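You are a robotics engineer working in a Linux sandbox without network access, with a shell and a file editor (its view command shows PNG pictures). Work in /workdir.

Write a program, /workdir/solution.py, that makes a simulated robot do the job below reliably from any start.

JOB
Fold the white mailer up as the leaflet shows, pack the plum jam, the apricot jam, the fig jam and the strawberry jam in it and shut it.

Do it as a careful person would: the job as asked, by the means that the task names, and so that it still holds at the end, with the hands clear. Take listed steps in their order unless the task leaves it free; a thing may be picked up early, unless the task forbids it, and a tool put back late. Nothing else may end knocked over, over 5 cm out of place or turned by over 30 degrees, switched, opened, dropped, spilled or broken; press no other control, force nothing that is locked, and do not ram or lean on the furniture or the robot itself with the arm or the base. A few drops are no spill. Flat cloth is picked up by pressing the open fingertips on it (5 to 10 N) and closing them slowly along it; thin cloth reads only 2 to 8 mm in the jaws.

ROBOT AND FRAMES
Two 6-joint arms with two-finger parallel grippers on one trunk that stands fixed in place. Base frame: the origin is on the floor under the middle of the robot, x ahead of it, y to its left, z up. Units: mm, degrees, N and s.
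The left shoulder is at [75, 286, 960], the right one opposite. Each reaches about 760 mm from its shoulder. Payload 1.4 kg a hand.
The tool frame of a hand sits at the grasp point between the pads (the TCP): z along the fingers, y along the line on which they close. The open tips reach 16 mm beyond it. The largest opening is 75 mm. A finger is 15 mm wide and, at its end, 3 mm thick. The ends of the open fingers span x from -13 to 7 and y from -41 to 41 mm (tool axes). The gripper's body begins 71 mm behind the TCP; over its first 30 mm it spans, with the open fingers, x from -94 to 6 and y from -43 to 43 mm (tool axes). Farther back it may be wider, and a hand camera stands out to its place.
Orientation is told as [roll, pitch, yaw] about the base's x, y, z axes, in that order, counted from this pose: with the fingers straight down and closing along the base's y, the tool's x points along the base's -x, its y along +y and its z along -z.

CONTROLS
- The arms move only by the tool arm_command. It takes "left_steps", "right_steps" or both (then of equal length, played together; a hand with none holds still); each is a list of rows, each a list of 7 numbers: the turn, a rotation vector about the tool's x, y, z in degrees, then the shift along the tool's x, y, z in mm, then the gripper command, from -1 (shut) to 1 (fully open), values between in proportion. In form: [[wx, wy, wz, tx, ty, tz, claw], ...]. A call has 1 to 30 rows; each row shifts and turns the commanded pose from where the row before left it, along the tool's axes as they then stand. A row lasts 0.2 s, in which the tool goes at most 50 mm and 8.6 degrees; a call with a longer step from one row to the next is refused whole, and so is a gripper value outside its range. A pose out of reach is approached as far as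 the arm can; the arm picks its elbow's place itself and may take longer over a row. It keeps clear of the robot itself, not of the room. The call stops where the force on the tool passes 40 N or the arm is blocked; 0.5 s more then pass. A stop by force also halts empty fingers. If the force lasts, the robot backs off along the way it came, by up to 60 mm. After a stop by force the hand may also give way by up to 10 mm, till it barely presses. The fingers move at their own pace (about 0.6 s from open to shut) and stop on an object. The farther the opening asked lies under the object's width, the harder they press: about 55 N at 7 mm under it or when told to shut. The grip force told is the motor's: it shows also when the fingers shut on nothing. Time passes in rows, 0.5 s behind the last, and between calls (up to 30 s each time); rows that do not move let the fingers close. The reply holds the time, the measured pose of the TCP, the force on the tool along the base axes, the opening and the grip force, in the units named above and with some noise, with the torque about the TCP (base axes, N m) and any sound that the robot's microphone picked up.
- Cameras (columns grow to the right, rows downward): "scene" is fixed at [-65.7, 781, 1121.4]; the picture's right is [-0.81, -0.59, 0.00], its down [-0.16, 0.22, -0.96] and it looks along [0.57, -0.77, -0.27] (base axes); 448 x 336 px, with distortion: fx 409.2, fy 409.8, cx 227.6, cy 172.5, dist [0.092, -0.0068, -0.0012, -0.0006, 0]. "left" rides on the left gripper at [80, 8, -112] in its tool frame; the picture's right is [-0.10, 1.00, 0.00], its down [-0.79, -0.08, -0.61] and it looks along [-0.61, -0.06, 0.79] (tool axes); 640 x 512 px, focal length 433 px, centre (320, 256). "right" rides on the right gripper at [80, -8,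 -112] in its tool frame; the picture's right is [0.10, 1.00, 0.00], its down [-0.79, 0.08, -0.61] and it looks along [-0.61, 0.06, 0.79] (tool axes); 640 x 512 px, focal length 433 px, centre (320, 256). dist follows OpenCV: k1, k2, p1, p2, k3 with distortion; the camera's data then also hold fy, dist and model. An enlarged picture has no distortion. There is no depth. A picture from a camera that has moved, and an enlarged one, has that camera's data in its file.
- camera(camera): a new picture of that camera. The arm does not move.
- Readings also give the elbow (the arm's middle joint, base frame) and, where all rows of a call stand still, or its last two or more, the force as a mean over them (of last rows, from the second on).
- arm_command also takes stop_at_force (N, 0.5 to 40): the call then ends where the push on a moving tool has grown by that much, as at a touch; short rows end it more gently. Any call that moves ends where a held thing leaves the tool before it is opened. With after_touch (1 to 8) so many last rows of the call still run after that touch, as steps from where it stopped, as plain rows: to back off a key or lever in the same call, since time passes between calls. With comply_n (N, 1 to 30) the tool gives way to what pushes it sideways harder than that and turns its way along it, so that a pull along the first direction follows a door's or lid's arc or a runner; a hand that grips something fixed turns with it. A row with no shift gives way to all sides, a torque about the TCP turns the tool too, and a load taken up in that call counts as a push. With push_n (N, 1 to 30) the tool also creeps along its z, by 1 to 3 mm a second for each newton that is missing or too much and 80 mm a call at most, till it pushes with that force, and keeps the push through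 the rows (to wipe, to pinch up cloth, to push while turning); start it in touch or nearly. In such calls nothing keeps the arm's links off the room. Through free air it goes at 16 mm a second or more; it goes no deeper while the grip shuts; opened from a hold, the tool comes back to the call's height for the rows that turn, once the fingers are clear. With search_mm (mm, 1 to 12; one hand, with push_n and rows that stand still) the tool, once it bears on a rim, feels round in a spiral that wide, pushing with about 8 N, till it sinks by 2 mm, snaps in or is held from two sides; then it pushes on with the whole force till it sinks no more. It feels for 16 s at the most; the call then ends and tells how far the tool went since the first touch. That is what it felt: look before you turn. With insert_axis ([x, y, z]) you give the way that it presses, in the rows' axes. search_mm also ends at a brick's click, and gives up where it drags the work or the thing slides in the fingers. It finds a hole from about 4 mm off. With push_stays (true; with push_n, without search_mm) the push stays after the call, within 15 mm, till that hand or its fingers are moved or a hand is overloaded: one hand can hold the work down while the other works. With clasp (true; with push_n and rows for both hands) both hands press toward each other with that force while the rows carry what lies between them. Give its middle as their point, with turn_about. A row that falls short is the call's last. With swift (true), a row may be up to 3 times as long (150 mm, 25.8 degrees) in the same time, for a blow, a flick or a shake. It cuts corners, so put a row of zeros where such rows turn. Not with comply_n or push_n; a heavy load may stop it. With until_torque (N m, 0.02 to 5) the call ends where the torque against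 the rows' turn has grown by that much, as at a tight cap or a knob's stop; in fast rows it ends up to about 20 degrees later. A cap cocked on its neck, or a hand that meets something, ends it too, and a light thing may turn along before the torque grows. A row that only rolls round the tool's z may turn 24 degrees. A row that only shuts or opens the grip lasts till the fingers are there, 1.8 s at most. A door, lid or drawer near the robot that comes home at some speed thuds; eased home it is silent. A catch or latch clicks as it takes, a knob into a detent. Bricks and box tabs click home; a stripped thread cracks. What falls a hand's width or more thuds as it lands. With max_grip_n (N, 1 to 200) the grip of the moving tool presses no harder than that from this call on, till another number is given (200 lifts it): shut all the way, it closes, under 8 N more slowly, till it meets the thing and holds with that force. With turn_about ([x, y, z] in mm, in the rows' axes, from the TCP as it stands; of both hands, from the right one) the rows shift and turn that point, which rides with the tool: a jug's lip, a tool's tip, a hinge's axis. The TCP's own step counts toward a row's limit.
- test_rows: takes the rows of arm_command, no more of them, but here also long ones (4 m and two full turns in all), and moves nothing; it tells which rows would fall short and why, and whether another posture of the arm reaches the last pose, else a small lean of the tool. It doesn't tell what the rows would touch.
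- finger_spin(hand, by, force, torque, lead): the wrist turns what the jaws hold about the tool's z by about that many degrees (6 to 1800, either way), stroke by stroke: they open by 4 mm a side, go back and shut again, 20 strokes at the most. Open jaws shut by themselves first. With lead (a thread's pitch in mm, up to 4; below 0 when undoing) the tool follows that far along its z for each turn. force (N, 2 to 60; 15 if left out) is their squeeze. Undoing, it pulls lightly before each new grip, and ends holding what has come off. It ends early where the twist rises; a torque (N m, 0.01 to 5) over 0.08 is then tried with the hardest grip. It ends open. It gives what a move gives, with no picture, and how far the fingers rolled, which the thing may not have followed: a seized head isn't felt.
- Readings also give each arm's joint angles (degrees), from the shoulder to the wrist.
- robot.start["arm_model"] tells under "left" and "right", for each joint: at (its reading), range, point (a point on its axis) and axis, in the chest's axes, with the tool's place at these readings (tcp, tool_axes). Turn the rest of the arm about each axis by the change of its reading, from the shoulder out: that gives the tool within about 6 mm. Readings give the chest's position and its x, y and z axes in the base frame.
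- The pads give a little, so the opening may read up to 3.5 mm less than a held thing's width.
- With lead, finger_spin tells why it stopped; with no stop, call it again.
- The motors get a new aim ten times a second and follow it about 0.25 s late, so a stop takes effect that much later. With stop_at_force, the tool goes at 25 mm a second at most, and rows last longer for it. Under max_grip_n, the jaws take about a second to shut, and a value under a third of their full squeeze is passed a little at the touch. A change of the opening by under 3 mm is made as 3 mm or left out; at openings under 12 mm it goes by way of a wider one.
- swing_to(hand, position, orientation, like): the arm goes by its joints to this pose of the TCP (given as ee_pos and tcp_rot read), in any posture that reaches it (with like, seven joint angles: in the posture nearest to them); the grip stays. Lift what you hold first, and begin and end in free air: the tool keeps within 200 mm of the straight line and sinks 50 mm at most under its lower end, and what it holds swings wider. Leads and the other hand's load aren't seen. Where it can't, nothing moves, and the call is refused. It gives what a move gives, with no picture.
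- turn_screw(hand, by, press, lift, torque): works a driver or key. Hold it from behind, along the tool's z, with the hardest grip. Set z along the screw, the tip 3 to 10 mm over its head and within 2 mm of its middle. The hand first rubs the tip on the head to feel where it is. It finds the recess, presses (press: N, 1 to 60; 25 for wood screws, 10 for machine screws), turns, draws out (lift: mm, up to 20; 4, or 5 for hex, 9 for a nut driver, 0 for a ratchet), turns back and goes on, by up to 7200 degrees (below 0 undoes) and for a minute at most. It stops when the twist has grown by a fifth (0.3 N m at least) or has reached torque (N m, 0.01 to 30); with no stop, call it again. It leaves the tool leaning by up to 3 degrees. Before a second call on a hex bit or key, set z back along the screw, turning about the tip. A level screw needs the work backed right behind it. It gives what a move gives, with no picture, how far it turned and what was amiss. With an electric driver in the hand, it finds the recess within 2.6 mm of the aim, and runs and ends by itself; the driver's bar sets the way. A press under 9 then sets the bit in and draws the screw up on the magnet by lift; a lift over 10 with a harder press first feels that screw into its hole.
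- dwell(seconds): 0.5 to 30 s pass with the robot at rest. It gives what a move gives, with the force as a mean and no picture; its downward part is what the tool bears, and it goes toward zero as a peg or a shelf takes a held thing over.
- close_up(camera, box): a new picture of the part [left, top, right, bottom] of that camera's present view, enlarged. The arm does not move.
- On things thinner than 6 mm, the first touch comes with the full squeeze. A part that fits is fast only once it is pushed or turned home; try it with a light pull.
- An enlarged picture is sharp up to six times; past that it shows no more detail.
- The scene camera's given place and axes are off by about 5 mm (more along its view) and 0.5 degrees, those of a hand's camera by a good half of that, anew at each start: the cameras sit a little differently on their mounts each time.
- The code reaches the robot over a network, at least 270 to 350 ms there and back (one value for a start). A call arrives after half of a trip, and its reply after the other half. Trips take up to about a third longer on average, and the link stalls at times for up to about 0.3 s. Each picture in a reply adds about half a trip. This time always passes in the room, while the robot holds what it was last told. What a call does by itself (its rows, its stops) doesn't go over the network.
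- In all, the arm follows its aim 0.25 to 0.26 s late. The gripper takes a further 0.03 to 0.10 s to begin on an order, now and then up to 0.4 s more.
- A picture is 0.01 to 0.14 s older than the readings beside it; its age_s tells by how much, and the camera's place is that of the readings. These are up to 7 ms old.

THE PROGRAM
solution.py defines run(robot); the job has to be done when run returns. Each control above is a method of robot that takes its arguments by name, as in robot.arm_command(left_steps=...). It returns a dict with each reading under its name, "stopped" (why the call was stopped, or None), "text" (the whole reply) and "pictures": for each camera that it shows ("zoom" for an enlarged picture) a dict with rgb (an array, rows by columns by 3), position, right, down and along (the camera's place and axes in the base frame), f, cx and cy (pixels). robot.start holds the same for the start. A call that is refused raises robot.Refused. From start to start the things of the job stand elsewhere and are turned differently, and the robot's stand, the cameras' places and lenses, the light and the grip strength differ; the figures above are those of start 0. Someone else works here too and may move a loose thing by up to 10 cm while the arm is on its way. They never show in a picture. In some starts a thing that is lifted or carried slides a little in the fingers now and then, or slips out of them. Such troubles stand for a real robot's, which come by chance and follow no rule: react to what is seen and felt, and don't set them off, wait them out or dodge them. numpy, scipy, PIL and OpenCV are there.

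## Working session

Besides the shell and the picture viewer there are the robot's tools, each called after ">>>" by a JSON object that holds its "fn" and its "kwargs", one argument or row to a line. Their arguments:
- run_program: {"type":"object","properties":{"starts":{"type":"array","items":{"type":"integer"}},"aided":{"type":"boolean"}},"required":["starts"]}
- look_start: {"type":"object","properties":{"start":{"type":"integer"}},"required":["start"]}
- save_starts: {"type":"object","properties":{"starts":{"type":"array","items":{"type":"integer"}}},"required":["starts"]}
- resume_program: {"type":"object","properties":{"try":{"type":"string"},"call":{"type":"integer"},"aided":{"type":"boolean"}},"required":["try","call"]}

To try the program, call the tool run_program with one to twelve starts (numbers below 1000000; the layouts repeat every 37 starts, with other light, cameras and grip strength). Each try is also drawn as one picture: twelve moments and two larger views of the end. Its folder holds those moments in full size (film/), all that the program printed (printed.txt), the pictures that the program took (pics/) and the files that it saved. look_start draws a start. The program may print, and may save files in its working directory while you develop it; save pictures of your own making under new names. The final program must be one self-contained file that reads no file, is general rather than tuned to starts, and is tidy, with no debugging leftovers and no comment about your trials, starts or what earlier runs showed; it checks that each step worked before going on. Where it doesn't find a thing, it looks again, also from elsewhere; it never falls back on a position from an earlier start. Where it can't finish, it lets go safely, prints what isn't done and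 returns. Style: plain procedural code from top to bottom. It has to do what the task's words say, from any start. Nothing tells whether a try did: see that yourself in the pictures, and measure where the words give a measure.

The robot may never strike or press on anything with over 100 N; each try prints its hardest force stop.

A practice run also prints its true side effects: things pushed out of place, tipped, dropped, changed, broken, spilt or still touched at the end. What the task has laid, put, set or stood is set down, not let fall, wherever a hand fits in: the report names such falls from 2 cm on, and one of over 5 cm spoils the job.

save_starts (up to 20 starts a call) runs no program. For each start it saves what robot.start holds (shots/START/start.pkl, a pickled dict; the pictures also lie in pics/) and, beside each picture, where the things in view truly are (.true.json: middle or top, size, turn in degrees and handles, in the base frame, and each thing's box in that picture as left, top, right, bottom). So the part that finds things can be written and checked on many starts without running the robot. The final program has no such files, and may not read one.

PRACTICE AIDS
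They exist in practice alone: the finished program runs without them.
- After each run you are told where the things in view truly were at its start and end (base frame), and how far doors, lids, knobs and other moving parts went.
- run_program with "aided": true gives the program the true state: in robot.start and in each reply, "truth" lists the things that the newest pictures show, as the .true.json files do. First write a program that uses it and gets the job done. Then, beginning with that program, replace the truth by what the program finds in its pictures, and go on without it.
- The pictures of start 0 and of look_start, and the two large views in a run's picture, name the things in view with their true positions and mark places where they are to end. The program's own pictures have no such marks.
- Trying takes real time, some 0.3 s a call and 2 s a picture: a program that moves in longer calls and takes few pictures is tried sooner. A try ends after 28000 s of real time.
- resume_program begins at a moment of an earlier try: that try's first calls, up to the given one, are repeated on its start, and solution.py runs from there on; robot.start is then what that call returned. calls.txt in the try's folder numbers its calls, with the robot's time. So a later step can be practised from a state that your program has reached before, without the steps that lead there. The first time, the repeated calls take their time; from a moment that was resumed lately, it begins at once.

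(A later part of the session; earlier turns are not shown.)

```bash
cd /workdir && cat src/c_est.py src/d_move.py
```

```text
# ---------------------------------------------------------------- what is known, and how well
# One vector S.x with its covariance S.P holds, for each arm, how the true joints differ from their readings and
# how the camera sits; then the mailer's place on the table and the angle of each crease.

OFFSET, FLEX, SLACK, LAG, PLAY, MOUNT = (np.arange(a, b) for a, b in ((0, 6), (6, 10), (10, 12), (12, 18), (18, 24), (24, 30)))
ARM = {'left': np.arange(30), 'right': 30 + np.arange(30)}
BOX = 60 + np.arange(3)
FOLD = {name: 63 + k for k, name in enumerate(CREASES)}
PLAY_SPREAD = 0.22
ARM_SPREAD = np.r_[[1.5, 2, 2, 2, 2, 2], [0.15, 0.3, 0.6, 0.6], [0.4, 0.4], [0.25] + [0.1] * 5, [PLAY_SPREAD] * 6,
                   [2.5, 2, 3, 0.3, 0.3, 0.3]]


def begin_estimate():
    S.x = np.zeros(63 + len(CREASES))
    S.x[BOX] = 420, 200, 0
    S.P = np.diag(np.r_[ARM_SPREAD, ARM_SPREAD, [200, 200, 90], np.zeros(len(CREASES))] ** 2)


def expect(index, value, spread):
    """Replaces what was known about these numbers."""
    S.x[index] = value
    S.P[index, :] = 0
    S.P[:, index] = 0
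    S.P[index, index] = np.square(spread)


def doubt(index, spread):
    S.P[index, index] += np.square(spread)


def folds(x):
    return {name: x[k] for name, k in FOLD.items()}


def fold(name):
    return S.x[FOLD[name]]


def spread(name):
    return np.sqrt(S.P[FOLD[name], FOLD[name]])


def box_frame(x):
    return np.array([*x[BOX[:2]], TABLE]), rot(x[BOX[2]] * UP)


def world(point):
    origin, A = box_frame(S.x)
    return origin + np.asarray(point, float) @ A.T


def joint_error(x, hand, load, way):
    """True minus read joint angles, under these gravity torques and after moving this way."""
    a = x[ARM[hand]]
    return (a[OFFSET] + a[PLAY] + a[LAG] * way + np.r_[0, a[FLEX], 0] * load
            + np.r_[0, 0, 0, a[SLACK], 0] * np.tanh(load / 0.1))


def read_joints(hand):
    roll, pitch, yaw = S.reading[hand + '_tcp_rot']
    R = rot([0, 0, yaw]) @ rot([0, pitch, 0]) @ rot([roll, 0, 0]) @ tool_axes(0)
    return joints_for(hand, np.array(S.reading[hand + '_ee_pos'], float), R)[0]


def true_pose(hand):
    q = read_joints(hand)
    return chain(hand, q + joint_error(S.x, hand, gravity(hand, q), S.way[hand]))[:2]


def gap(hand):
    return S.reading[hand + '_finger_gap']


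def update(residuals, prior, free, scale, noise):
    """Moves S.x to where it best explains residuals(x), outliers aside; returns the covariance there."""
    mean, P = prior
    free = free[np.diag(P)[free] > 1e-8]
    for _ in range(2):
        r = residuals(S.x)
        J = np.zeros((len(r), len(mean)))
        for k in free:
            x = S.x.copy()
            x[k] += 0.01
            J[:, k] = (residuals(x) - r) / 0.01
        weighted = J.T / (noise ** 2 * (1 + (r / scale) ** 2))
        posterior = np.linalg.solve(np.eye(len(mean)) + P @ weighted @ J, P)
        S.x = mean + posterior @ weighted @ (J @ (S.x - mean) - r)
    return (posterior + posterior.T) / 2


# ---------------------------------------------------------------- pictures

FINGER = np.array([(x, y, z) for z, back, thick in ((16, -4, 3), (-11, -23, 7), (-37, -42, 18), (-51, -58, 25), (-62, -75, 25))
                   for x in (back, 6) for y in (0, thick)], float)


def camera_mount(x, hand):
    """The camera's place and its right, down and along axes in the tool's frame."""
    s = SIDE[hand]
    along = np.array([-0.6095, -0.0597 * s, 0.7906])
    right = np.array([-0.0975 * s, 0.9952, 0.0])
    a = x[ARM[hand]][MOUNT]
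    return a[:3] + [80, 7.85 * s, -111.45], rot(a[3:]) @ np.column_stack([right, np.cross(along, right), along])


def camera_pose(x, view):
    p, R = chain(view.hand, view.q + joint_error(x, view.hand, view.load, view.way))[:2]
    place, axes = camera_mount(x, view.hand)
    return p + R @ place, R @ axes


def project(view, camera, points):
    local = (points - camera[0]) @ camera[1]
    return view.centre + view.f * local[..., :2] / np.maximum(local[..., 2:], 1.0)


def rays(view, camera, pixels):
    flat = (pixels - view.centre) / view.f
    return np.concatenate([flat, np.ones_like(flat[..., :1])], axis=-1) @ camera[1].T


def sample(image, pixels):
    """The image's values at these pixels, zero beyond its border."""
    pixels = np.float32(pixels)
    if not len(pixels):
        return np.zeros(pixels.shape[:-1] + image.shape[2:])
    values = cv2.remap(image, pixels.reshape(len(pixels), -1, 2), None, cv2.INTER_LINEAR)
    return values.reshape(pixels.shape[:-1] + image.shape[2:])


def make_view(hand, picture):
    """A hand camera's picture with the state of the arms."""
    q, other = read_joints(hand), OTHER[hand]
    return prepared(SimpleNamespace(hand=hand, q=q, load=gravity(hand, q), way=S.way[hand].copy(), gap=gap(hand), rgb=picture['rgb'],
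                                    f=picture['f'], centre=np.array([picture['cx'], picture['cy']]) - 0.5,
                                    other=bulk(other, *true_pose(other), gap(other))))


def prepared(view):
    """Adds to a view where neither hand hides anything, and its log brightness and warmth."""
    view.clear = np.ones(view.rgb.shape[:2], np.float32)
    view.clear[385:] = 0
    for s in (1, -1):
        finger = project(view, camera_mount(S.x, view.hand), (FINGER + [0, view.gap / 2, 0]) * [1, s, 1])
        for k in range(0, len(FINGER) - 4, 4):
            cv2.fillConvexPoly(view.clear, cv2.convexHull(np.int32(finger[k:k + 8])), 0)
    camera = camera_pose(S.x, view)
    for ball, pixel in zip(view.other, project(view, camera, view.other[:, :3])):
        depth = (ball[:3] - camera[0]) @ camera[1][:, 2]
        if depth > 40:
            cv2.circle(view.clear, np.int32(pixel).tolist(), int((ball[3] + 4) * view.f / depth), 0, -1)
    view.clear = cv2.erode(view.clear, np.ones((15, 15)), borderValue=0)
    logs = np.log(cv2.GaussianBlur(view.rgb.astype(np.float32), (0, 0), 0.7) + 12)
    bright = logs.mean(axis=2)
    view.tones = np.dstack([bright - np.percentile(bright[:385], 92), logs[..., 0] - logs[..., 2]])
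    return view


def look(hand):
    return make_view(hand, S.robot.camera(camera=hand)['pictures'][hand])


def fit_fingertips(views):
    """Finds how the camera sits on its gripper from where the open fingertips show in these views."""
    view = views[0]
    grey = np.percentile([v.rgb.mean(axis=2) for v in views], 70, axis=0).astype(np.float32)
    tips = np.array([[5.7, s * (view.gap / 2 + 2), 15.6] for s in (1, -1)])
    seen = []
    for u, v in np.int32(project(view, camera_mount(S.x, view.hand), tips)) - 25:
        patch = cv2.resize(grey[v:v + 60, u:u + 50], None, fx=4, fy=4)
        dark = patch < (np.percentile(patch[-30:], 10) + np.median(patch[:40])) / 2
        labels = cv2.connectedComponents(np.uint8(dark))[1]
        rows, columns = np.nonzero(labels == np.bincount(labels[-8:][dark[-8:]], minlength=1).argmax())
        seen.append([u + columns[rows < rows.min() + 10].mean() / 4 - 0.4, v + rows.min() / 4 - 0.5])
    S.P = update(lambda x: (project(view, camera_mount(x, view.hand), tips) - seen).ravel(),
                 (S.x, S.P), ARM[view.hand][MOUNT], 25, 1.0)


def panel_poses(x):
    origin, A = box_frame(x)
    frames = panel_frames(folds(x))
    return np.array([A @ frames[name][0] for name in PANELS]), np.array([origin + A @ frames[name][1] for name in PANELS])


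def on_panels(poses, panel, points):
    return np.einsum('nij,nj->ni', poses[0][panel], points) + poses[1][panel]


def first_panel(poses, eye, directions):
    """For each ray the number of the panel that it meets first, or -1, and how far along the ray that is."""
    starts = np.einsum('kj,kji->ki', eye - poses[1], poses[0])[:, None]
    along = directions @ poses[0]
    depth = -starts[..., 2] / np.where(np.abs(along[..., 2]) < 1e-9, 1e-9, along[..., 2])
    cell = np.int32(np.clip((starts[..., :2] + depth[..., None] * along[..., :2] + [130.25, 230.25]) * 2, 0, [859, 919]))
    depth[(RASTER[cell[..., 1], cell[..., 0]] != np.arange(len(PANELS))[:, None]) | (depth < 0)] = np.inf
    return np.where(np.isfinite(depth.min(axis=0)), depth.argmin(axis=0), -1), depth.min(axis=0)


def outline(x, view, whole=False):
    """The places where the view should show white card end, at the table or at a brown cut edge.

    Each has its panel, its point there, its pixel and the picture's direction away from the white.
    With whole, those that the gripper hides or that lie beyond the picture are kept.
    """
    camera, poses = camera_pose(x, view), panel_poses(x)
    panel, cut = EDGES[:, 0].astype(int), EDGES[:, 5] > 0
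    facing = np.sign(np.sum((camera[0] - poses[1]) * poses[0][:, :, 2], axis=1))
    near = np.c_[EDGES[:, 1:3], facing[panel] * CARD / 2]
    far, outward = near * [1, 1, -1], np.c_[EDGES[:, 3:5], np.zeros(len(EDGES))]

    def pixels(points):
        return project(view, camera, on_panels(poses, panel, points))

    def first(at):
        return first_panel(poses, camera[0], rays(view, camera, at))

    at, behind = pixels(near), pixels(far)
    normal = (pixels(near + np.cross(outward, UP)) - at)[:, ::-1] * [1, -1]
    normal /= np.linalg.norm(normal, axis=1, keepdims=True) + 1e-9
    normal *= np.sign(np.sum(normal * (pixels(near + outward) - at), axis=1, keepdims=True))
    stripe = cut & (np.sum((behind - at) * normal, axis=1) > 1.5)
    depth = (on_panels(poses, panel, near) - camera[0]) @ camera[1][:, 2]
    middle = (at + behind) / 2
    shown = (depth > 30) & (first(middle)[1] > depth - 1.5)
    inside, inside_depth = first(middle - 4 * normal)
    outside, outside_depth = first(np.where(stripe[:, None], behind, middle) + 4 * normal)
    own = shown & (inside == panel) & (stripe & (outside_depth > depth - 6) | (outside < 0))
    beyond = shown & stripe & (outside >= 0) & (outside_depth > depth + 6)
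    panel, points = np.r_[panel[own], panel[beyond]], np.r_[near[own], far[beyond]]
    at, normal = np.r_[at[own], behind[beyond]], np.r_[normal[own], -normal[beyond]]
    use = whole | (sample(view.clear, at) > 0.99)
    return SimpleNamespace(panel=panel[use], points=points[use], at=at[use], normal=normal[use])


def contrast(view, at, normal):
    """How much the picture turns from white to brown or dark across these places; 1 is a clear edge."""
    (bright, warm), (bright_out, warm_out) = (np.moveaxis(sample(view.tones, at + d * normal), -1, 0) for d in (-1.5, 1.5))
    white = np.clip((0.55 - np.minimum(warm, sample(view.tones, at - 3.5 * normal)[..., 1])) / 0.2, 0, 1) * np.clip((bright + 1.3) / 0.4, 0, 1)
    return white * np.maximum((warm_out - warm) / 0.25 + np.clip(bright - bright_out - 0.1, 0, 0.5), 0)


def contrast_along(view, edges, steps):
    normal = edges.normal[:, None]
    return contrast(view, edges.at[:, None] + steps[:, None] * normal, normal)


def support(x, view):
    """How well the view bears this state out: outline that shows counts for it, outline that does not against it."""
    edges = outline(x, view)
    if not len(edges.at):
        return 0.0
    steps = np.arange(-3.0, 3.1)
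    return np.sum((np.minimum(contrast_along(view, edges, steps), 1) * (1 - 0.1 * np.abs(steps))).max(axis=1) - 0.35)


def search_pose(view, span, turn):
    """The mailer's pose, within span and turn of the estimate, whose outline the view shows best."""
    camera, edges = camera_pose(S.x, view), outline(S.x, view, whole=True)
    origin = box_frame(S.x)[0]
    points = on_panels(panel_poses(S.x), edges.panel, edges.points) - origin
    bins = np.degrees(np.arctan2(edges.normal[:, 1], edges.normal[:, 0]))
    pixels = np.dstack(np.meshgrid(np.arange(0.0, 640), np.arange(0.0, 386)))
    maps = [np.minimum(contrast(view, pixels, heading(a)[:2]), 1) * view.clear[:386] for a in range(0, 360, 30)]
    best = np.zeros(3)
    for cell, spans, turns in ((span / 9, span, turn), (span / 30, span / 6, min(span / 15, turn))):
        blur = int(cell * view.f / np.linalg.norm(origin - camera[0])) // 2 * 2 + 3
        wide = np.pad([(cv2.blur(cv2.dilate(m, np.ones((blur, blur))), (blur, blur)) - 0.35) * view.clear[:386] for m in maps],
                      ((0, 0), (1, 1), (1, 1)))
        shifts = best[:2] + np.reshape(np.meshgrid(*[np.arange(-spans, spans + 0.01, cell)] * 2), (2, -1)).T
        results = []
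        for angle in best[2] + np.linspace(-turns, turns, 2 * int(turns / cell * 2.5) + 1):
            at = project(view, camera, origin + points @ rot(angle * UP).T + np.c_[shifts, np.zeros(len(shifts))][:, None])
            at = np.int32(np.clip(at + 1.5, 0, [641, 387]))
            scores = wide[np.int32(np.round((bins - angle) / 30)) % 12, at[..., 1], at[..., 0]].sum(axis=1)
            scores -= 6 * (np.sum(shifts ** 2, axis=1) / span ** 2 + (angle / turn) ** 2)
            results.append((scores.max(), *shifts[scores.argmax()], angle))
        best = np.array(max(results)[1:])
    return S.x[BOX] + best


def search_fold(view, k, mean, spread):
    """The angle of one crease that the view bears out best."""
    def score(angle):
        x = S.x.copy()
        x[k] = angle
        return support(x, view) - ((angle - mean) / spread) ** 2

    reach = min(3 * spread, 110)
    return max(mean + np.linspace(-reach, reach, 2 * int(reach / 2.5) + 1), key=score)


def match_edges(view, reach):
    """Finds the mailer's outline within reach pixels of where it should be."""
    edges = outline(S.x, view)
    edges.tried = edges.panel
    if len(edges.at) < 15:
        return None
    steps = np.arange(-reach - 0.5, reach + 0.51, 0.5)
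    line = contrast_along(view, edges, steps)
    k, rows = (np.minimum(line, 1.5) + 0.1 * line - 0.3 * np.abs(steps) / reach)[:, 1:-1].argmax(axis=1) + 1, np.arange(len(line))
    before, peak, after = line[rows, k - 1], line[rows, k], line[rows, k + 1]
    offset = steps[k] + 0.25 * np.clip((before - after) / np.minimum(before - 2 * peak + after, -1e-6), -2, 2)
    edges.at += offset[:, None] * edges.normal
    for name in ('panel', 'points', 'at', 'normal'):
        setattr(edges, name, getattr(edges, name)[peak > 0.35])
    return edges if len(edges.at) >= 12 else None


def edge_residuals(x, view, edges):
    at = project(view, camera_pose(x, view), on_panels(panel_poses(x), edges.panel, edges.points))
    return np.sum((at - edges.at) * edges.normal, axis=1)


def jump_to(view, pose, free):
    """Moves the estimate till the view shows the mailer as at this pose; returns the prior that goes with that.

    Where the errors of the arm cannot explain so long a jump, the mailer has been moved.
    """
    corners = np.array([[u, v, z] for u in (-80, 120) for v in (-120, 120) for z in (0.0, 60.0)])

    def corner_places(x):
        (origin, A), (eye, axes) = box_frame(x), camera_pose(x, view)
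        return ((origin + corners @ A.T - eye) @ axes).ravel()

    mean, P = S.x, S.P.copy()
    found = mean.copy()
    found[BOX] = pose
    for moved in (False, True):
        S.x = found
        P[BOX, BOX] += moved * np.square([60.0, 60.0, 15.0])
        update(lambda x: corner_places(x) - corner_places(found), (mean, P), free, 1e3, 2.0)
        jump = (S.x - mean)[free]
        if jump @ np.linalg.pinv(P[np.ix_(free, free)]) @ jump < 25:
            break
    return mean, P


def fit_view(view, span=20.0, turn=6.0):
    """Refines the estimate by one view, searching within span and turn of it.

    Returns the share of the outline in view that fits. A crease that was in doubt stays so unless its panel fits.
    """
    free = np.r_[ARM[view.hand], BOX, list(FOLD.values())]
    unsure = [name for name in CREASES if spread(name) > 3]
    mean, P = prior = jump_to(view, search_pose(view, span, turn), free)
    for reach in (10, 6, 3):
        edges = match_edges(view, reach)
        if edges is None:
            return 0.0
        S.P = update(lambda x: edge_residuals(x, view, edges), prior, free, max(reach / 3, 1.2), max(reach / 2, 2.5))
        for k in [FOLD[name] for name in unsure if reach == 10]:
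            S.x[k] = search_fold(view, k, mean[k], np.sqrt(P[k, k]))
    fitting = edges.panel[np.abs(edge_residuals(S.x, view, edges)) < 2]
    for name in unsure:
        k = FOLD[name]
        if np.isin(fitting, family(name)).sum() < max(5, 0.4 * np.isin(edges.tried, family(name)).sum()):
            expect(k, mean[k], np.sqrt(P[k, k]))
    return len(fitting) / max(len(edges.tried), 40)


def best_fit(view, searches):
    """Fits a view by one (start, span, turn) after another till it fits well, and tells whether it does.

    The wider a search is, the better its fit has to be to count.
    """
    x, P = S.x, S.P
    best = (0.4, x, P)
    for start, span, turn in searches:
        S.x, S.P = x.copy(), P.copy()
        S.x[BOX] = start
        share = fit_view(view, span, turn)
        if share > best[0] + 0.17 * (span > 20):
            best = (share, S.x, S.P)
        if best[0] > 0.6:
            break
    S.x, S.P = best[1:]
    return S.x is not x


# ---------------------------------------------------------------- moving

def aim(pose, grip, force=(0, 0, 0), off=(0, 0, TIP), shut=False):
    """A way point: the true pose, the opening, and the force to give there at a point of the tool.

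    With shut the jaws are told to close all the way, and the opening is the one that they should stop at.
    """
    return SimpleNamespace(p=np.asarray(pose[0], float), R=pose[1], grip=grip, force=np.asarray(force, float),
                           off=np.asarray(off, float), shut=shut)


def at(point, axes, grip=0.0, finger=0, force=(0, 0, 0), shut=False):
    """A way point told in the mailer's frame: where the fingertips are, or the inner edge of one of them."""
    A = box_frame(S.x)[1]
    R = A @ axes
    off = [0, finger * (grip / 2 + 0.7), TIP]
    return aim((world(point) - R @ off, R), grip, A @ np.asarray(force, float), off, shut)


def on(panel, angles, point, axes, grip, force=(0, 0, 0), shut=False):
    """A way point that rides with a panel when the creases stand at these angles; told as for the flat blank."""
    R, t = panel_frames({**folds(S.x), **angles})[panel]
    return at(t + R @ np.asarray(point, float), R @ axes, grip, 0, force, shut)


def shifted(point, shift):
    return aim((point.p + shift, point.R), point.grip, shut=point.shut)


def take_reading(reply):
    """Keeps a reply, and follows the way that each joint last moved and what that does to its play."""
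    S.reading = reply
    S.clicked |= 'click' in reply['text']
    for hand in SIDE:
        q = read_joints(hand)
        kept = np.ones(len(S.x))
        kept[ARM[hand][PLAY]] = np.exp(-np.abs(q - S.joints[hand]) / 30)
        S.x = S.x * kept
        S.P = S.P * np.outer(kept, kept) + np.diag((1 - kept ** 2) * PLAY_SPREAD ** 2)
        S.way[hand] = np.clip(S.way[hand] + (q - S.joints[hand]) / 0.4, -1, 1)
        S.joints[hand] = q


def felt(hand):
    return np.linalg.norm(S.reading[hand + '_contact_force'])


def squeeze(hand):
    return S.reading[hand + '_finger_force']


def forget_aim(hand):
    """After a stop the commanded pose is no longer known, and is reckoned from the readings."""
    q = read_joints(hand)
    p, _, points, axes = chain(hand, q)
    load = torques(points, axes, p, S.reading[hand + '_contact_force']) + axes @ S.reading[hand + '_ft_torque']
    S.command[hand], S.reckoned[hand] = chain(hand, q - MOTOR_GIVE * load)[:2], True
    S.aim[hand] = aim(true_pose(hand), S.aim[hand].grip, shut=S.aim[hand].shut)


def claw(point):
    return -1.0 if point.shut else float(np.clip(point.grip / 37.5 - 1, -1, 1))


def rows_through(hand, points):
    """Rows for arm_command, with the arm's errors and its give under each point's force allowed for."""
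    rows, way, last = [], S.way[hand], joints_for(hand, S.aim[hand].p, S.aim[hand].R)[0]
    for point in points:
        q = joints_for(hand, point.p, point.R)[0]
        way, last = np.clip(way + (q - last) / 0.4, -1, 1), q
        give = np.degrees(torques(*chain(hand, q)[2:], point.p + point.R @ point.off, point.force) / JOINT_STIFFNESS)
        p, R = chain(hand, q - joint_error(S.x, hand, gravity(hand, q), way) + give + FRICTION_LAG * way)[:2]
        p0, R0 = S.command[hand]
        turn, shift = rot_vector(R0.T @ R), p - p0
        count = int(max(np.linalg.norm(turn) / 8.5, np.linalg.norm(shift) / 49)) + 1
        for k in range(count):
            rows.append([*(turn / count).tolist(), *((R0 @ rot(turn * k / count)).T @ shift / count).tolist(), claw(point)])
        S.command[hand], S.aim[hand] = (p, R), point
    return rows


def between(last, points, step):
    """The way points with straight steps of at most this length filled in."""
    out = []
    for point in points:
        turn = rot_vector(last.R.T @ point.R)
        count = int(max(np.linalg.norm(point.p - last.p) / step, np.linalg.norm(turn) / min(7, step / 2),
                        np.linalg.norm(point.force - last.force) / 3)) + 1
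        for share in np.arange(1, count + 1) / count:
            p, grip, force, off = (a + (b - a) * share for a, b in (
                (last.p, point.p), (last.grip, point.grip), (last.force, point.force), (last.off, point.off)))
            out.append(aim((p, last.R @ rot(turn * share)), grip, force, off, point.shut))
        last = point
    return out


def drive(ways, step=30.0, rest=1, grip_limit=None):
    """Takes one hand or both through their way points, with some rows of rest at the end.

    A hand that holds the mailer down takes up its push again after a stop. Card that comes out of the jaws is no
    reason to give up, as long as no jar is being carried.
    """
    ways = {hand: between(S.aim[hand], points, step) for hand, points in ways.items()}
    if min(margin(hand, point.p, point.R) for hand, points in ways.items() for point in points) < -1:
        raise Upset('a way point is out of reach')
    count = max(map(len, ways.values())) + rest
    ways = {hand: points + points[-1:] * (count - len(points)) for hand, points in ways.items()}
    done = 0
    while done < count:
        for hand, point in S.holding.items():
            if hand not in ways and S.aim[hand] is not point:
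                take_reading(S.robot.arm_command(**{hand + '_steps': rows_through(hand, [point])}))
        rows = {hand + '_steps': rows_through(hand, points[done:done + 24])[:30] for hand, points in ways.items()}
        length = max(map(len, rows.values()))
        for own in rows.values():
            own += [[0.0] * 6 + own[-1][6:]] * (length - len(own))
        take_reading(S.robot.arm_command(**rows, **({'max_grip_n': grip_limit} if grip_limit else {})))
        if not S.reading['stopped'] and 'out of reach' not in S.reading['text']:
            done += 24
            continue
        for hand in SIDE:
            forget_aim(hand)
        row = re.search(r'stopped in row (\d+).*left the tool', S.reading['text'])
        if S.carrying or not row:
            raise Upset('the arm was stopped')
        done += max(int(row[1]) - 1, 1)


def move(hand, points, step=30.0, rest=1, grip_limit=None):
    drive({hand: points}, step, rest, grip_limit)


def set_jaws(hand, opening, grip_limit=200, shut=False, rows=4):
    """Moves the jaws alone."""
    last = S.aim[hand]
    S.aim[hand] = aim((last.p, last.R), opening, last.force, last.off, shut)
    take_reading(S.robot.arm_command(**{hand + '_steps': [[0.0] * 6 + [claw(S.aim[hand])]] * rows}, max_grip_n=grip_limit))


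# ---------------------------------------------------------------- choosing postures and ways

def card_points(x):
    return on_panels(panel_poses(x), SPOTS[:, 0].astype(int), np.c_[SPOTS[:, 1:], np.zeros(len(SPOTS))])


def bulks(hand, points):
    return np.vstack([bulk(hand, point.p, point.R, point.grip) for point in points])


def to_things(points):
    """How far these points are from the robot's stand, the leaflet beyond the blank, the tray and the jars."""
    height = points[:, 2] - TABLE
    gaps = [np.maximum(points[:, 0] - 130, height - 130), S.far + 0.3 * height - points[:, 0]]
    if S.tray is not None:
        gaps.append(np.maximum(np.abs((points - S.tray[0]) @ S.tray[1])[:, :2].max(axis=1) - 90, height - 12))
    gaps += [np.maximum(np.linalg.norm(points[:, :2] - jar, axis=1) - 28, height - 56) for jar in S.jars]
    return np.min(gaps, axis=0)


def room(hand, point, card, other=None, first=FINGERS):
    """The room that the hand has at a way point. The fingers may touch the card unless first is 0.

    Where the hand presses down, how far that is from the table's edge counts as room too.
    """
    balls = bulk(hand, point.p, point.R, point.grip)
    places, gaps = balls[:, :3], to_things(balls[:, :3])
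    gaps[first:] = np.min([gaps[first:], places[first:, 2] - TABLE - 2, cdist(places[first:], card).min(axis=1)], axis=0)
    if other is not None:
        gaps = np.minimum(gaps, (cdist(places, other[:, :3]) - other[:, 3]).min(axis=1) - 32)
    pressing = [point.p[0] + point.R[0] @ [point.off[0], s * point.grip / 2, point.off[2]] - S.edge for s in (1, -1) if point.force[2] < -10]
    return min([np.min(gaps - balls[:, 3]), *pressing])


def easiest(hand, point, options, keys, other=None, further=lambda P: []):
    """Plans a stroke: of the (cost, option) pairs it takes the one whose key way points are best reached and have room.

    point(option, ...) makes the stroke's way points; keys and further list some, given that function with the option
    filled in. At the further ones the card will have moved. A score of 14 is the best; under 0 the stroke may well fail.
    """
    card, best = card_points(S.x), (-15.0, 0, options[0][1])
    for cost, option in sorted(options, key=lambda pair: pair[0]):
        if 14 - cost <= best[0]:
            break
        P, reach, tight = partial(point, option), 14, 0
        checks = [(key, card) for key in keys(P)] + [(key, [[0, 0, 0]]) for key in further(P)]
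        for key, _ in checks:
            spare = margin(hand, key.p, key.R)
            reach = min(reach, spare - 3 * max(4 - spare, 0))
            if reach - cost <= best[0]:
                break
        for key, obstacle in checks:
            if reach + tight - cost <= best[0]:
                break
            tight = min(tight, room(hand, key, obstacle, other) - 8)
        if reach + tight - cost > best[0]:
            best = (reach + tight - cost, cost, option)
    P = partial(point, best[2])
    return SimpleNamespace(hand=hand, score=best[0] + 0.6 * best[1], option=best[2], point=P, bulk=bulks(hand, keys(P) + further(P)))


def other_hand(hand):
    return bulks(OTHER[hand], [S.aim[OTHER[hand]]])


def swing(hand, start, end):
    """Way points that turn the joints evenly from one way point to another."""
    first, last = joints_for(hand, start.p, start.R)[0], joints_for(hand, end.p, end.R)[0]
    count = int(np.abs(last - first).max() / 5) + 1
    return [aim(chain(hand, q)[:2], end.grip, shut=end.shut) for q in np.linspace(first, last, count + 1)[1:-1]] + [end]


def go(hand, point, rest=1):
    """Goes through free air to a way point, by as high a way as it takes to keep clear."""
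    start, card, other, ways = S.aim[hand], card_points(S.x), other_hand(hand), []
    need = min(20, *(room(hand, end, card, other, 0) - 2 for end in (start, point)))
    for lift in (0, 40, 80, 130):
        ends = [shifted(end, UP * min(lift, max(TABLE + 90 + lift - end.p[2], 0))) for end in (start, point)]
        if lift == 0 or min(margin(hand, end.p, end.R) for end in ends) > 0:
            way = [ends[0], *swing(hand, *ends), point] if lift else swing(hand, start, point)
            ways.append((min(room(hand, step, card, other, 0) for step in way), way))
            if ways[-1][0] >= need:
                break
    move(hand, max(ways, key=lambda pair: pair[0])[1], rest=rest)
    if S.reckoned[hand]:
        p, R = S.command[hand]
        like = np.insert(joints_for(hand, p, R)[0], 2, 0)
        try:
            take_reading(S.robot.swing_to(hand=hand, position=p.tolist(), orientation=roll_pitch_yaw(R).tolist(), like=like.tolist()))
            S.reckoned[hand] = False
        except S.robot.Refused:
            pass


def park(hand):
    s = SIDE[hand]
    point = aim((np.array([290, 470 * s, 980]), tool_axes(10 * s)), 75)
    if np.linalg.norm(S.aim[hand].p - point.p) > 30:
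        go(hand, point)


def withdraw(hand):
    """Lets go of whatever the hand is at, and draws it back along its fingers and up."""
    S.holding.pop(hand, None)
    for _ in range(3):
        last = S.aim[hand] = aim(true_pose(hand), gap(hand))
        if last.p[2] > TABLE + 165:
            return
        eased = aim((last.p + 2 * UP, last.R), min(last.grip + 16, 75))
        back = shifted(eased, 35 * UP - 35 * last.R[:, 2])
        high = shifted(back, UP * max(TABLE + 170 - back.p[2], 0))
        try:
            return move(hand, [eased] * 4 + [point for point in (back, high) if margin(hand, point.p, point.R) > 0], 12, 1, 200)
        except Upset:
            pass
```

```bash
cd /workdir && cat src/e_find.py src/f_place.py
```

```text
# ---------------------------------------------------------------- finding things

JAR_TOP = TABLE + 52
LID_RADIUS = 19.5
SURVEY = [(0, 0, 15, 310), (70, 0, 20, 290), (-70, 0, 20, 290), (0, 0, 35, 290), (60, 80, 25, 290), (-60, -80, 25, 290), (0, 0, 0, 330)]


def vantage(hand, target, yaw, toward, lean, distance):
    """The way point from which the camera sees the target just beyond the fingertips, or nearly; angles count from outward."""
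    azimuth = outward(hand, target)
    R = tool_axes(azimuth + yaw, azimuth + toward, lean)
    for nearer in range(0, 160, 20):
        p = target - nearer * heading(azimuth) - R @ (np.array([80, 0, -111]) + distance * np.array([-0.44, 0, 0.9]))
        if margin(hand, p, R) > 4 and room(hand, aim((p, R), 75), card_points(S.x), other_hand(hand), 0) > 15:
            return aim((p, R), 75)
    return None


def views_of(hand, target, postures):
    """Takes a picture of the target from each of these postures that can be had."""
    for posture in postures:
        point = vantage(hand, target, *posture)
        if point is not None:
            go(hand, point, rest=2)
            yield look(hand)


def follow(view):
    """Fits a view near the estimate, or farther off in case the mailer has been moved."""
    return best_fit(view, [(S.x[BOX], 20, 6), (S.x[BOX], 60, 12), (S.x[BOX], 135, 30)])


def see(view):
    """Follows the mailer in a view after it has been handled."""
    doubt(BOX, (4, 4, 1.5))
    for name, k in FOLD.items():
        if abs(fold(name)) > 10 and name not in S.locked:
            S.P[k, k] = max(S.P[k, k], 2.5 ** 2)
    return follow(view)


def survey(hand, names=()):
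    """Looks from above, and then from elsewhere, till the mailer and the angles of these creases have been seen."""
    if OTHER[hand] not in S.holding:
        park(OTHER[hand])
    for view in views_of(hand, world([40, 0, 20]), SURVEY):
        if see(view) and all(spread(name) < 5 for name in names):
            return
    raise Upset('the mailer cannot be made out')


def check(hand, angles):
    """Sees what a stroke has made of these creases, which should now be near these angles."""
    for name, angle in angles.items():
        expect(FOLD[name], angle, 30)
    if not see(look(hand)) or any(spread(name) > 5 for name in angles):
        survey(hand, angles)


def approach(hand, start):
    """Goes to where a stroke starts, and makes sure from there that the mailer is where it was planned for."""
    if OTHER[hand] not in S.holding:
        park(OTHER[hand])
    planned = start()
    go(hand, planned, rest=2)
    if not see(look(hand)):
        survey(hand)
        go(hand, start())
    if np.linalg.norm(start().p - planned.p) > 25:
        raise Upset('the mailer has been moved')


def find_blank():
    for target in ((410, 200), (420, 320), (400, 70), (520, 200), (320, 200)):
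        for view in views_of('left', np.array([*target, TABLE]), [(0, 0, 0, 330), (0, 0, 20, 330)]):
            expect(BOX, (*target, 0), (200, 200, 90))
            if best_fit(view, [((*target, azimuth), 170, 20) for azimuth in (0, 40, -40, 80, -80, 120, -120, 160, -160)]):
                if len(outline(S.x, view).at) > 120:
                    return
    raise Unfinished('the mailer was not found')


def calibrate(hand):
    """Learns the arm's errors by looking at the flat blank in several postures."""
    middle = world([20, 0, 0])
    middle[0] = np.clip(middle[0], 380, 450)
    if hand == 'left':
        postures = [(80, 0, 15, 240), (60, 90, 25, 240), (0, -90, 25, 240), (-80, 0, 10, 260), (-70, -90, 20, 220), (0, 90, 25, 220),
                    (0, 180, 10, 240), (0, 0, 25, 240)]
    else:
        middle[1] = min(middle[1] - 50, 200)
        postures = [(0, 0, 20, 300), (-90, 0, 30, 240), (-90, 0, 42, 220), (-50, 20, 35, 240), (50, -20, 35, 240), (90, 0, 38, 240)]
    park(OTHER[hand])
    views = [view for view in views_of(hand, middle, postures) if follow(view)]
    if len(views) < 3:
        raise Unfinished(f'the {hand} camera does not show the blank')
    fit_fingertips(views)


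def find_table_edge():
    """The x of the table's near edge: the farthest line across the bare table at which the colour changes for good."""
    xs = np.arange(120.0, S.x[BOX[0]] - 40, 2)
    x, y = np.meshgrid(xs, S.x[BOX[1]] + np.arange(-300.0, 400, 4))
    grid = np.dstack([x, y, np.full_like(x, TABLE)])
    bare = cdist(grid.reshape(-1, 3), card_points(S.x)).min(axis=1).reshape(x.shape) > 12
    for view in views_of('left', np.array([270, S.x[BOX[1]] + 150, TABLE]), [(90, 0, 0, 320), (110, 0, 10, 300), (70, 0, 0, 300)]):
        pixels = project(view, camera_pose(S.x, view), grid)
        tones, seen = sample(view.tones, pixels) / [0.35, 0.2], bare & (sample(view.clear, pixels) > 0.99)
        steps = [np.abs(np.roll(tones, k, axis=1) - np.roll(tones, -k, axis=1)).max(axis=2) for k in (2, 4)]
        seen = np.roll(seen, 4, axis=1) & np.roll(seen, -4, axis=1)
        shares = np.sum(np.clip(np.min(steps, axis=0), 0, 1) * seen, axis=0) / np.maximum(seen.sum(axis=0), 35)
        if np.any(shares[4:-4] > 0.85):
            return xs[4:-4][shares[4:-4] > 0.85].max()
    return card_points(S.x)[:, 0].min() + 30


def lid_scores(view, middle, half, cell):
    """For a grid in the plane of the jars' lids, how much each place looks like the middle of an even, yellow disc."""
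    rim = int(30 / cell)
    steps = np.arange(-int(half / cell) - rim, int(half / cell) + rim + 1) * cell
    x, y = np.meshgrid(middle[0] + steps, middle[1] + steps)
    pixels = project(view, camera_pose(S.x, view), np.dstack([x, y, np.full_like(x, JAR_TOP)]))
    colours = cv2.GaussianBlur(np.log(sample(view.rgb.astype(np.float32), pixels) + 12), (0, 0), 0.7)
    seen = np.float32(sample(view.clear, pixels) > 0.99)

    def ring(image, radius, azimuth):
        column, row = rim + np.int32(np.round(radius / cell * heading(azimuth)[:2]))
        return image[row:row + len(steps) - 2 * rim, column:column + len(steps) - 2 * rim]

    yellow, edge, yellower = colours @ np.float32([-0.7, 1, -0.3]), 0, 0
    for azimuth in range(0, 360, 12):
        core, inside, outside = (ring(colours, LID_RADIUS + d, azimuth) for d in (-8, -3, 2))
        shown = ring(seen, LID_RADIUS, azimuth) / 30
        edge += shown * (np.minimum(np.abs(inside - outside).max(axis=2) / 0.15, 1) - np.minimum(np.abs(inside - core).max(axis=2) / 0.3, 1))
        yellower += shown * np.clip((ring(yellow, LID_RADIUS - 6, azimuth) - ring(yellow, LID_RADIUS + 6, azimuth)) / 0.06, -1, 1)
    return cv2.GaussianBlur(edge * np.clip(yellower + 0.3, 0, 1), (0, 0), 1 / cell), np.dstack([x, y])[rim:-rim, rim:-rim]


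def lids_in(view, middle, half, cell=1.5, least=0.42):
    """The middles of the jars' lids that a view shows, the clearest first."""
    scores, grid = lid_scores(view, middle, half, cell)
    lids = []
    while scores.max() > least:
        lids.append(grid[np.unravel_index(scores.argmax(), scores.shape)])
        scores[np.linalg.norm(grid - lids[-1], axis=2) < 40] = 0
    return lids


def in_mailer(lid):
    origin, A = box_frame(S.x)
    return np.all(np.abs((lid - origin[:2]) @ A[:2, :2]) < [55, 80])


def find_jars(count):
    """Looks over the right half of the table till it has seen this many jars standing outside the mailer."""
    park('left')
    S.jars = []
    for posture in ((0, 0, 0, 300), (50, 0, 15, 300), (-50, 0, 15, 300)):
        for place in ((500, -200), (450, -320), (500, -70), (600, -200), (420, 20)):
            for view in views_of('right', np.array([*place, JAR_TOP]), [posture]):
                for lid in lids_in(view, place, 270):
                    if not in_mailer(lid) and all(np.linalg.norm(lid - jar) > 40 for jar in S.jars):
                        S.jars.append(lid)
                if len(S.jars) >= count:
                    return
    raise Unfinished(f'only {len(S.jars)} of {count} jars were found')


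def tray_under(jars):
    """The middle and the axes of the square tray on which the four jars stand."""
    sides = [complex(*(a - b)) for a, b in product(jars, jars) if 60 < np.linalg.norm(a - b) < 100]
    return np.array([*np.mean(jars, axis=0), TABLE]), rot(np.angle(sum(side ** 4 for side in sides), deg=True) / 4 * UP)


# ---------------------------------------------------------------- trying again, and putting the mailer where a stroke can be done

# The flaps that can be raised from flat: a point on the crease, the way that the flap lies from there, and its depth.
FLAPS = {('wing', 1): ((186, 76.7), 90, 51.8), ('wing', -1): ((186, -76.7), -90, 51.8), 'tuck': ((231, 0), 0, 56),
         'front': ((-57.5, 0), 180, 62.5), ('inner', 1): ((0, 158), 90, 58), ('inner', -1): ((0, -158), -90, 58)}
WINGS = [('wing', 1), ('wing', -1)]


def clear_hands():
    for hand in sorted(SIDE, key=lambda hand: hand in S.holding):
        withdraw(hand)


def recover():
    """After an upset: lets go, and sees how things stand."""
    doubt(BOX, (10, 10, 4))
    for hand in SIDE:
        try:
            clear_hands()
            return survey(hand, [name for name in CREASES if spread(name) > 20])
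        except Upset:
            pass


def until(done, stroke, what, tries=4):
    """Repeats a stroke, which is told the number of the try, till its work is seen to be done."""
    for attempt in range(tries):
        if done():
            return
        try:
            stroke(attempt)
        except Upset:
            recover()
    if not done():
        raise Unfinished(what)


def moved_with(points, place):
    """Where points that ride with the mailer come to when it is put at this place: x, y and azimuth."""
    return (points - box_frame(S.x)[0]) @ rot((place[2] - S.x[BOX[2]]) * UP).T + [*place[:2], TABLE]


def leeway(card, place, inset):
    """How far the mailer would be from other things at this place, and from coming within inset of the table's edge."""
    return min(to_things(moved_with(card, place)).min(), place[0] - S.edge - inset + 8)


def route(target):
    """Places for the mailer on its way to the target, bulging out where the straight way is not clear."""
    start, card, routes = S.x[BOX], card_points(S.x), []
    way = np.array([*(target - start)[:2], wrapped(target[2] - start[2])])
    shares = np.linspace(0, 1, int(max(abs(way[2]) / 8, np.linalg.norm(way[:2]) / 30)) + 3)[:, None]
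    for bulge in ((0, 0), (0, 40), (-40, 0), (40, 0), (-40, 50), (40, 50), (0, 90), (-50, 100), (50, 100)):
        places = start + shares * way + sin(180 * shares) * [*bulge, 0]
        routes.append((min(5, *(leeway(card, place, 30) for place in places[1:-1])) - np.hypot(*bulge) / 50, places))
    return max(routes, key=lambda pair: pair[0])[1]


def handles():
    """The flaps that stand firmly enough to drag the mailer by."""
    names = ['front'] if fold('back') > 20 else [*WINGS, 'front', 'tuck']
    return [name for name in names if 55 < fold(name) < 115]


def riding(point, place):
    """What a way point becomes when the mailer is put at a place."""
    if place is None:
        return point
    return aim((moved_with(point.p, place), rot((place[2] - S.x[BOX[2]]) * UP) @ point.R), point.grip, point.force, point.off, point.shut)


def stretches(places):
    """Pairs of cost and count for going through all of these places, or only the first ones."""
    return {(20 * (1 - count / len(places)), count) for count in (max(int(len(places) * share), 2) for share in (1, 0.75, 0.5, 0.3))}


def plan_slide(hand, places):
    def point(option, z=0, force=0, place=None):
        spot, yaw, lean, _ = option
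        azimuth = outward(hand, world([*spot, 0])) - S.x[BOX[2]] + yaw
        return riding(at([*spot, CARD + z], tool_axes(azimuth, azimuth, lean), 70, 0, [0, 0, -force]), place)

    options = [(cost + abs(yaw) / 20 + abs(lean - 15) / 8 + np.hypot(spot[0] - 50, spot[1]) / 40, (spot, yaw, lean, count))
               for spot in product((50, 0, -35), (0, 45, -45)) for yaw in (0, -30, 30) for lean in (5, 15, 25, 35) for cost, count in stretches(places)]
    return easiest(hand, point, options, lambda P: [P(0, 14), P(90)],
                   further=lambda P: [P(z, force, place) for place in places[P.args[0][3] - 1:0:-2] for z, force in ((0, 14), (90, 0))])


def slide(target):
    """Presses the open fingertips on the blank and slides it toward a place."""
    places = route(target)
    plan = max((plan_slide(hand, places) for hand in SIDE), key=lambda plan: plan.score + 3 * (plan.hand == 'left'))
    hand, places = plan.hand, places[1:plan.option[3]]
    approach(hand, lambda: plan.point(90))
    way = [plan.point(0, 14, place) for place in places]
    move(hand, [plan.point(12), plan.point(-1), plan.point(0, 14)], 15, 2)
    doubt(BOX, (30, 30, 10))
    move(hand, way, 10, 2)
    S.x[BOX] = places[-1]
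    move(hand, [shifted(way[-1], 4 * UP), shifted(way[-1], 90 * UP)], 15)
    survey(hand)


def plan_drag(hand, name, places):
    crease, out, _ = FLAPS[name]

    def point(option, z=0, grip=2, shut=False, place=None):
        flip, slant, _ = option
        return riding(at([*crease, 22 + z], rot(slant * heading(out)) @ tool_axes(out + 90 * flip), grip, shut=shut), place)

    options = [(cost + abs(slant) / 6, (flip, slant, count)) for flip in (1, -1) for slant in range(-36, 37, 6) for cost, count in stretches(places)]
    return easiest(hand, point, options, lambda P: [P(0, 44), P(65, 44)],
                   further=lambda P: [P(z, place=place) for place in places[P.args[0][2] - 1:0:-2] for z in (0, 65)])


def drag(target):
    """Drags the mailer by a standing flap toward a place, as far as one grip allows."""
    places = route(target)
    plan = max((plan_drag(hand, name, places) for hand in SIDE for name in handles()),
               key=lambda plan: plan.score + 3 * (plan.hand == 'left'))
    hand, P, places = plan.hand, plan.point, places[1:plan.option[2]]
    approach(hand, lambda: P(65, 44))
    move(hand, [P(0, 44)], 15)
    move(hand, [P(shut=True)], 15, 5, 30)
    if gap(hand) < 1.2:
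        raise Upset('the jaws missed the flap')
    doubt(BOX, (30, 30, 10))
    move(hand, [P(2, shut=True, place=place) for place in places], 12, 2)
    S.x[BOX] = places[-1]
    move(hand, [P(), P(0, 40), P(0, 40), P(65, 44)], 15, 2, 200)
    check(hand, {})


def better_place(usual, planner, inset):
    """A place near the usual one at which the planner's strokes score well, or None if the present one will do."""
    x, card = S.x, card_points(S.x)
    usual = np.array([max(usual[0], S.edge + inset), *usual[1:]])

    def remoteness(place):
        return np.linalg.norm(np.array([*(place - usual)[:2], wrapped(place[2] - usual[2])]) / [45, 55, 18])

    def merit(place):
        S.x = x.copy()
        S.x[BOX] = place
        score = min(planner().score, 11)
        S.x = x
        return score - remoteness(place)

    best, target = merit(x[BOX]) + 2.5 + min(leeway(card, x[BOX], inset), 0), None
    for steps in (product(range(-120, 121, 30), range(-120, 161, 40), range(-60, 61, 15)), product((-15, 0, 15), (-20, 0, 20), (-7, 0, 7))):
        for place in sorted((usual if target is None else target) + np.array(list(steps)), key=remoteness):
            if 11 - remoteness(place) > best and remoteness(place) < max(6 - best / 2, 3) and leeway(card, place, inset) >= 7:
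                best, target = max((best, target), (merit(place), place), key=lambda pair: pair[0])
    return target


def placed_for(usual, planner, inset=45):
    """The planner's plan, after the mailer has been dragged to a better place for it if need be."""
    for _ in range(4):
        target = None if S.packed else better_place(usual, planner, inset)
        if target is None:
            break
        (drag if handles() else slide)(target)
    plan = planner()
    if plan.score <= -15:
        raise Upset('a stroke cannot be reached')
    return plan
```

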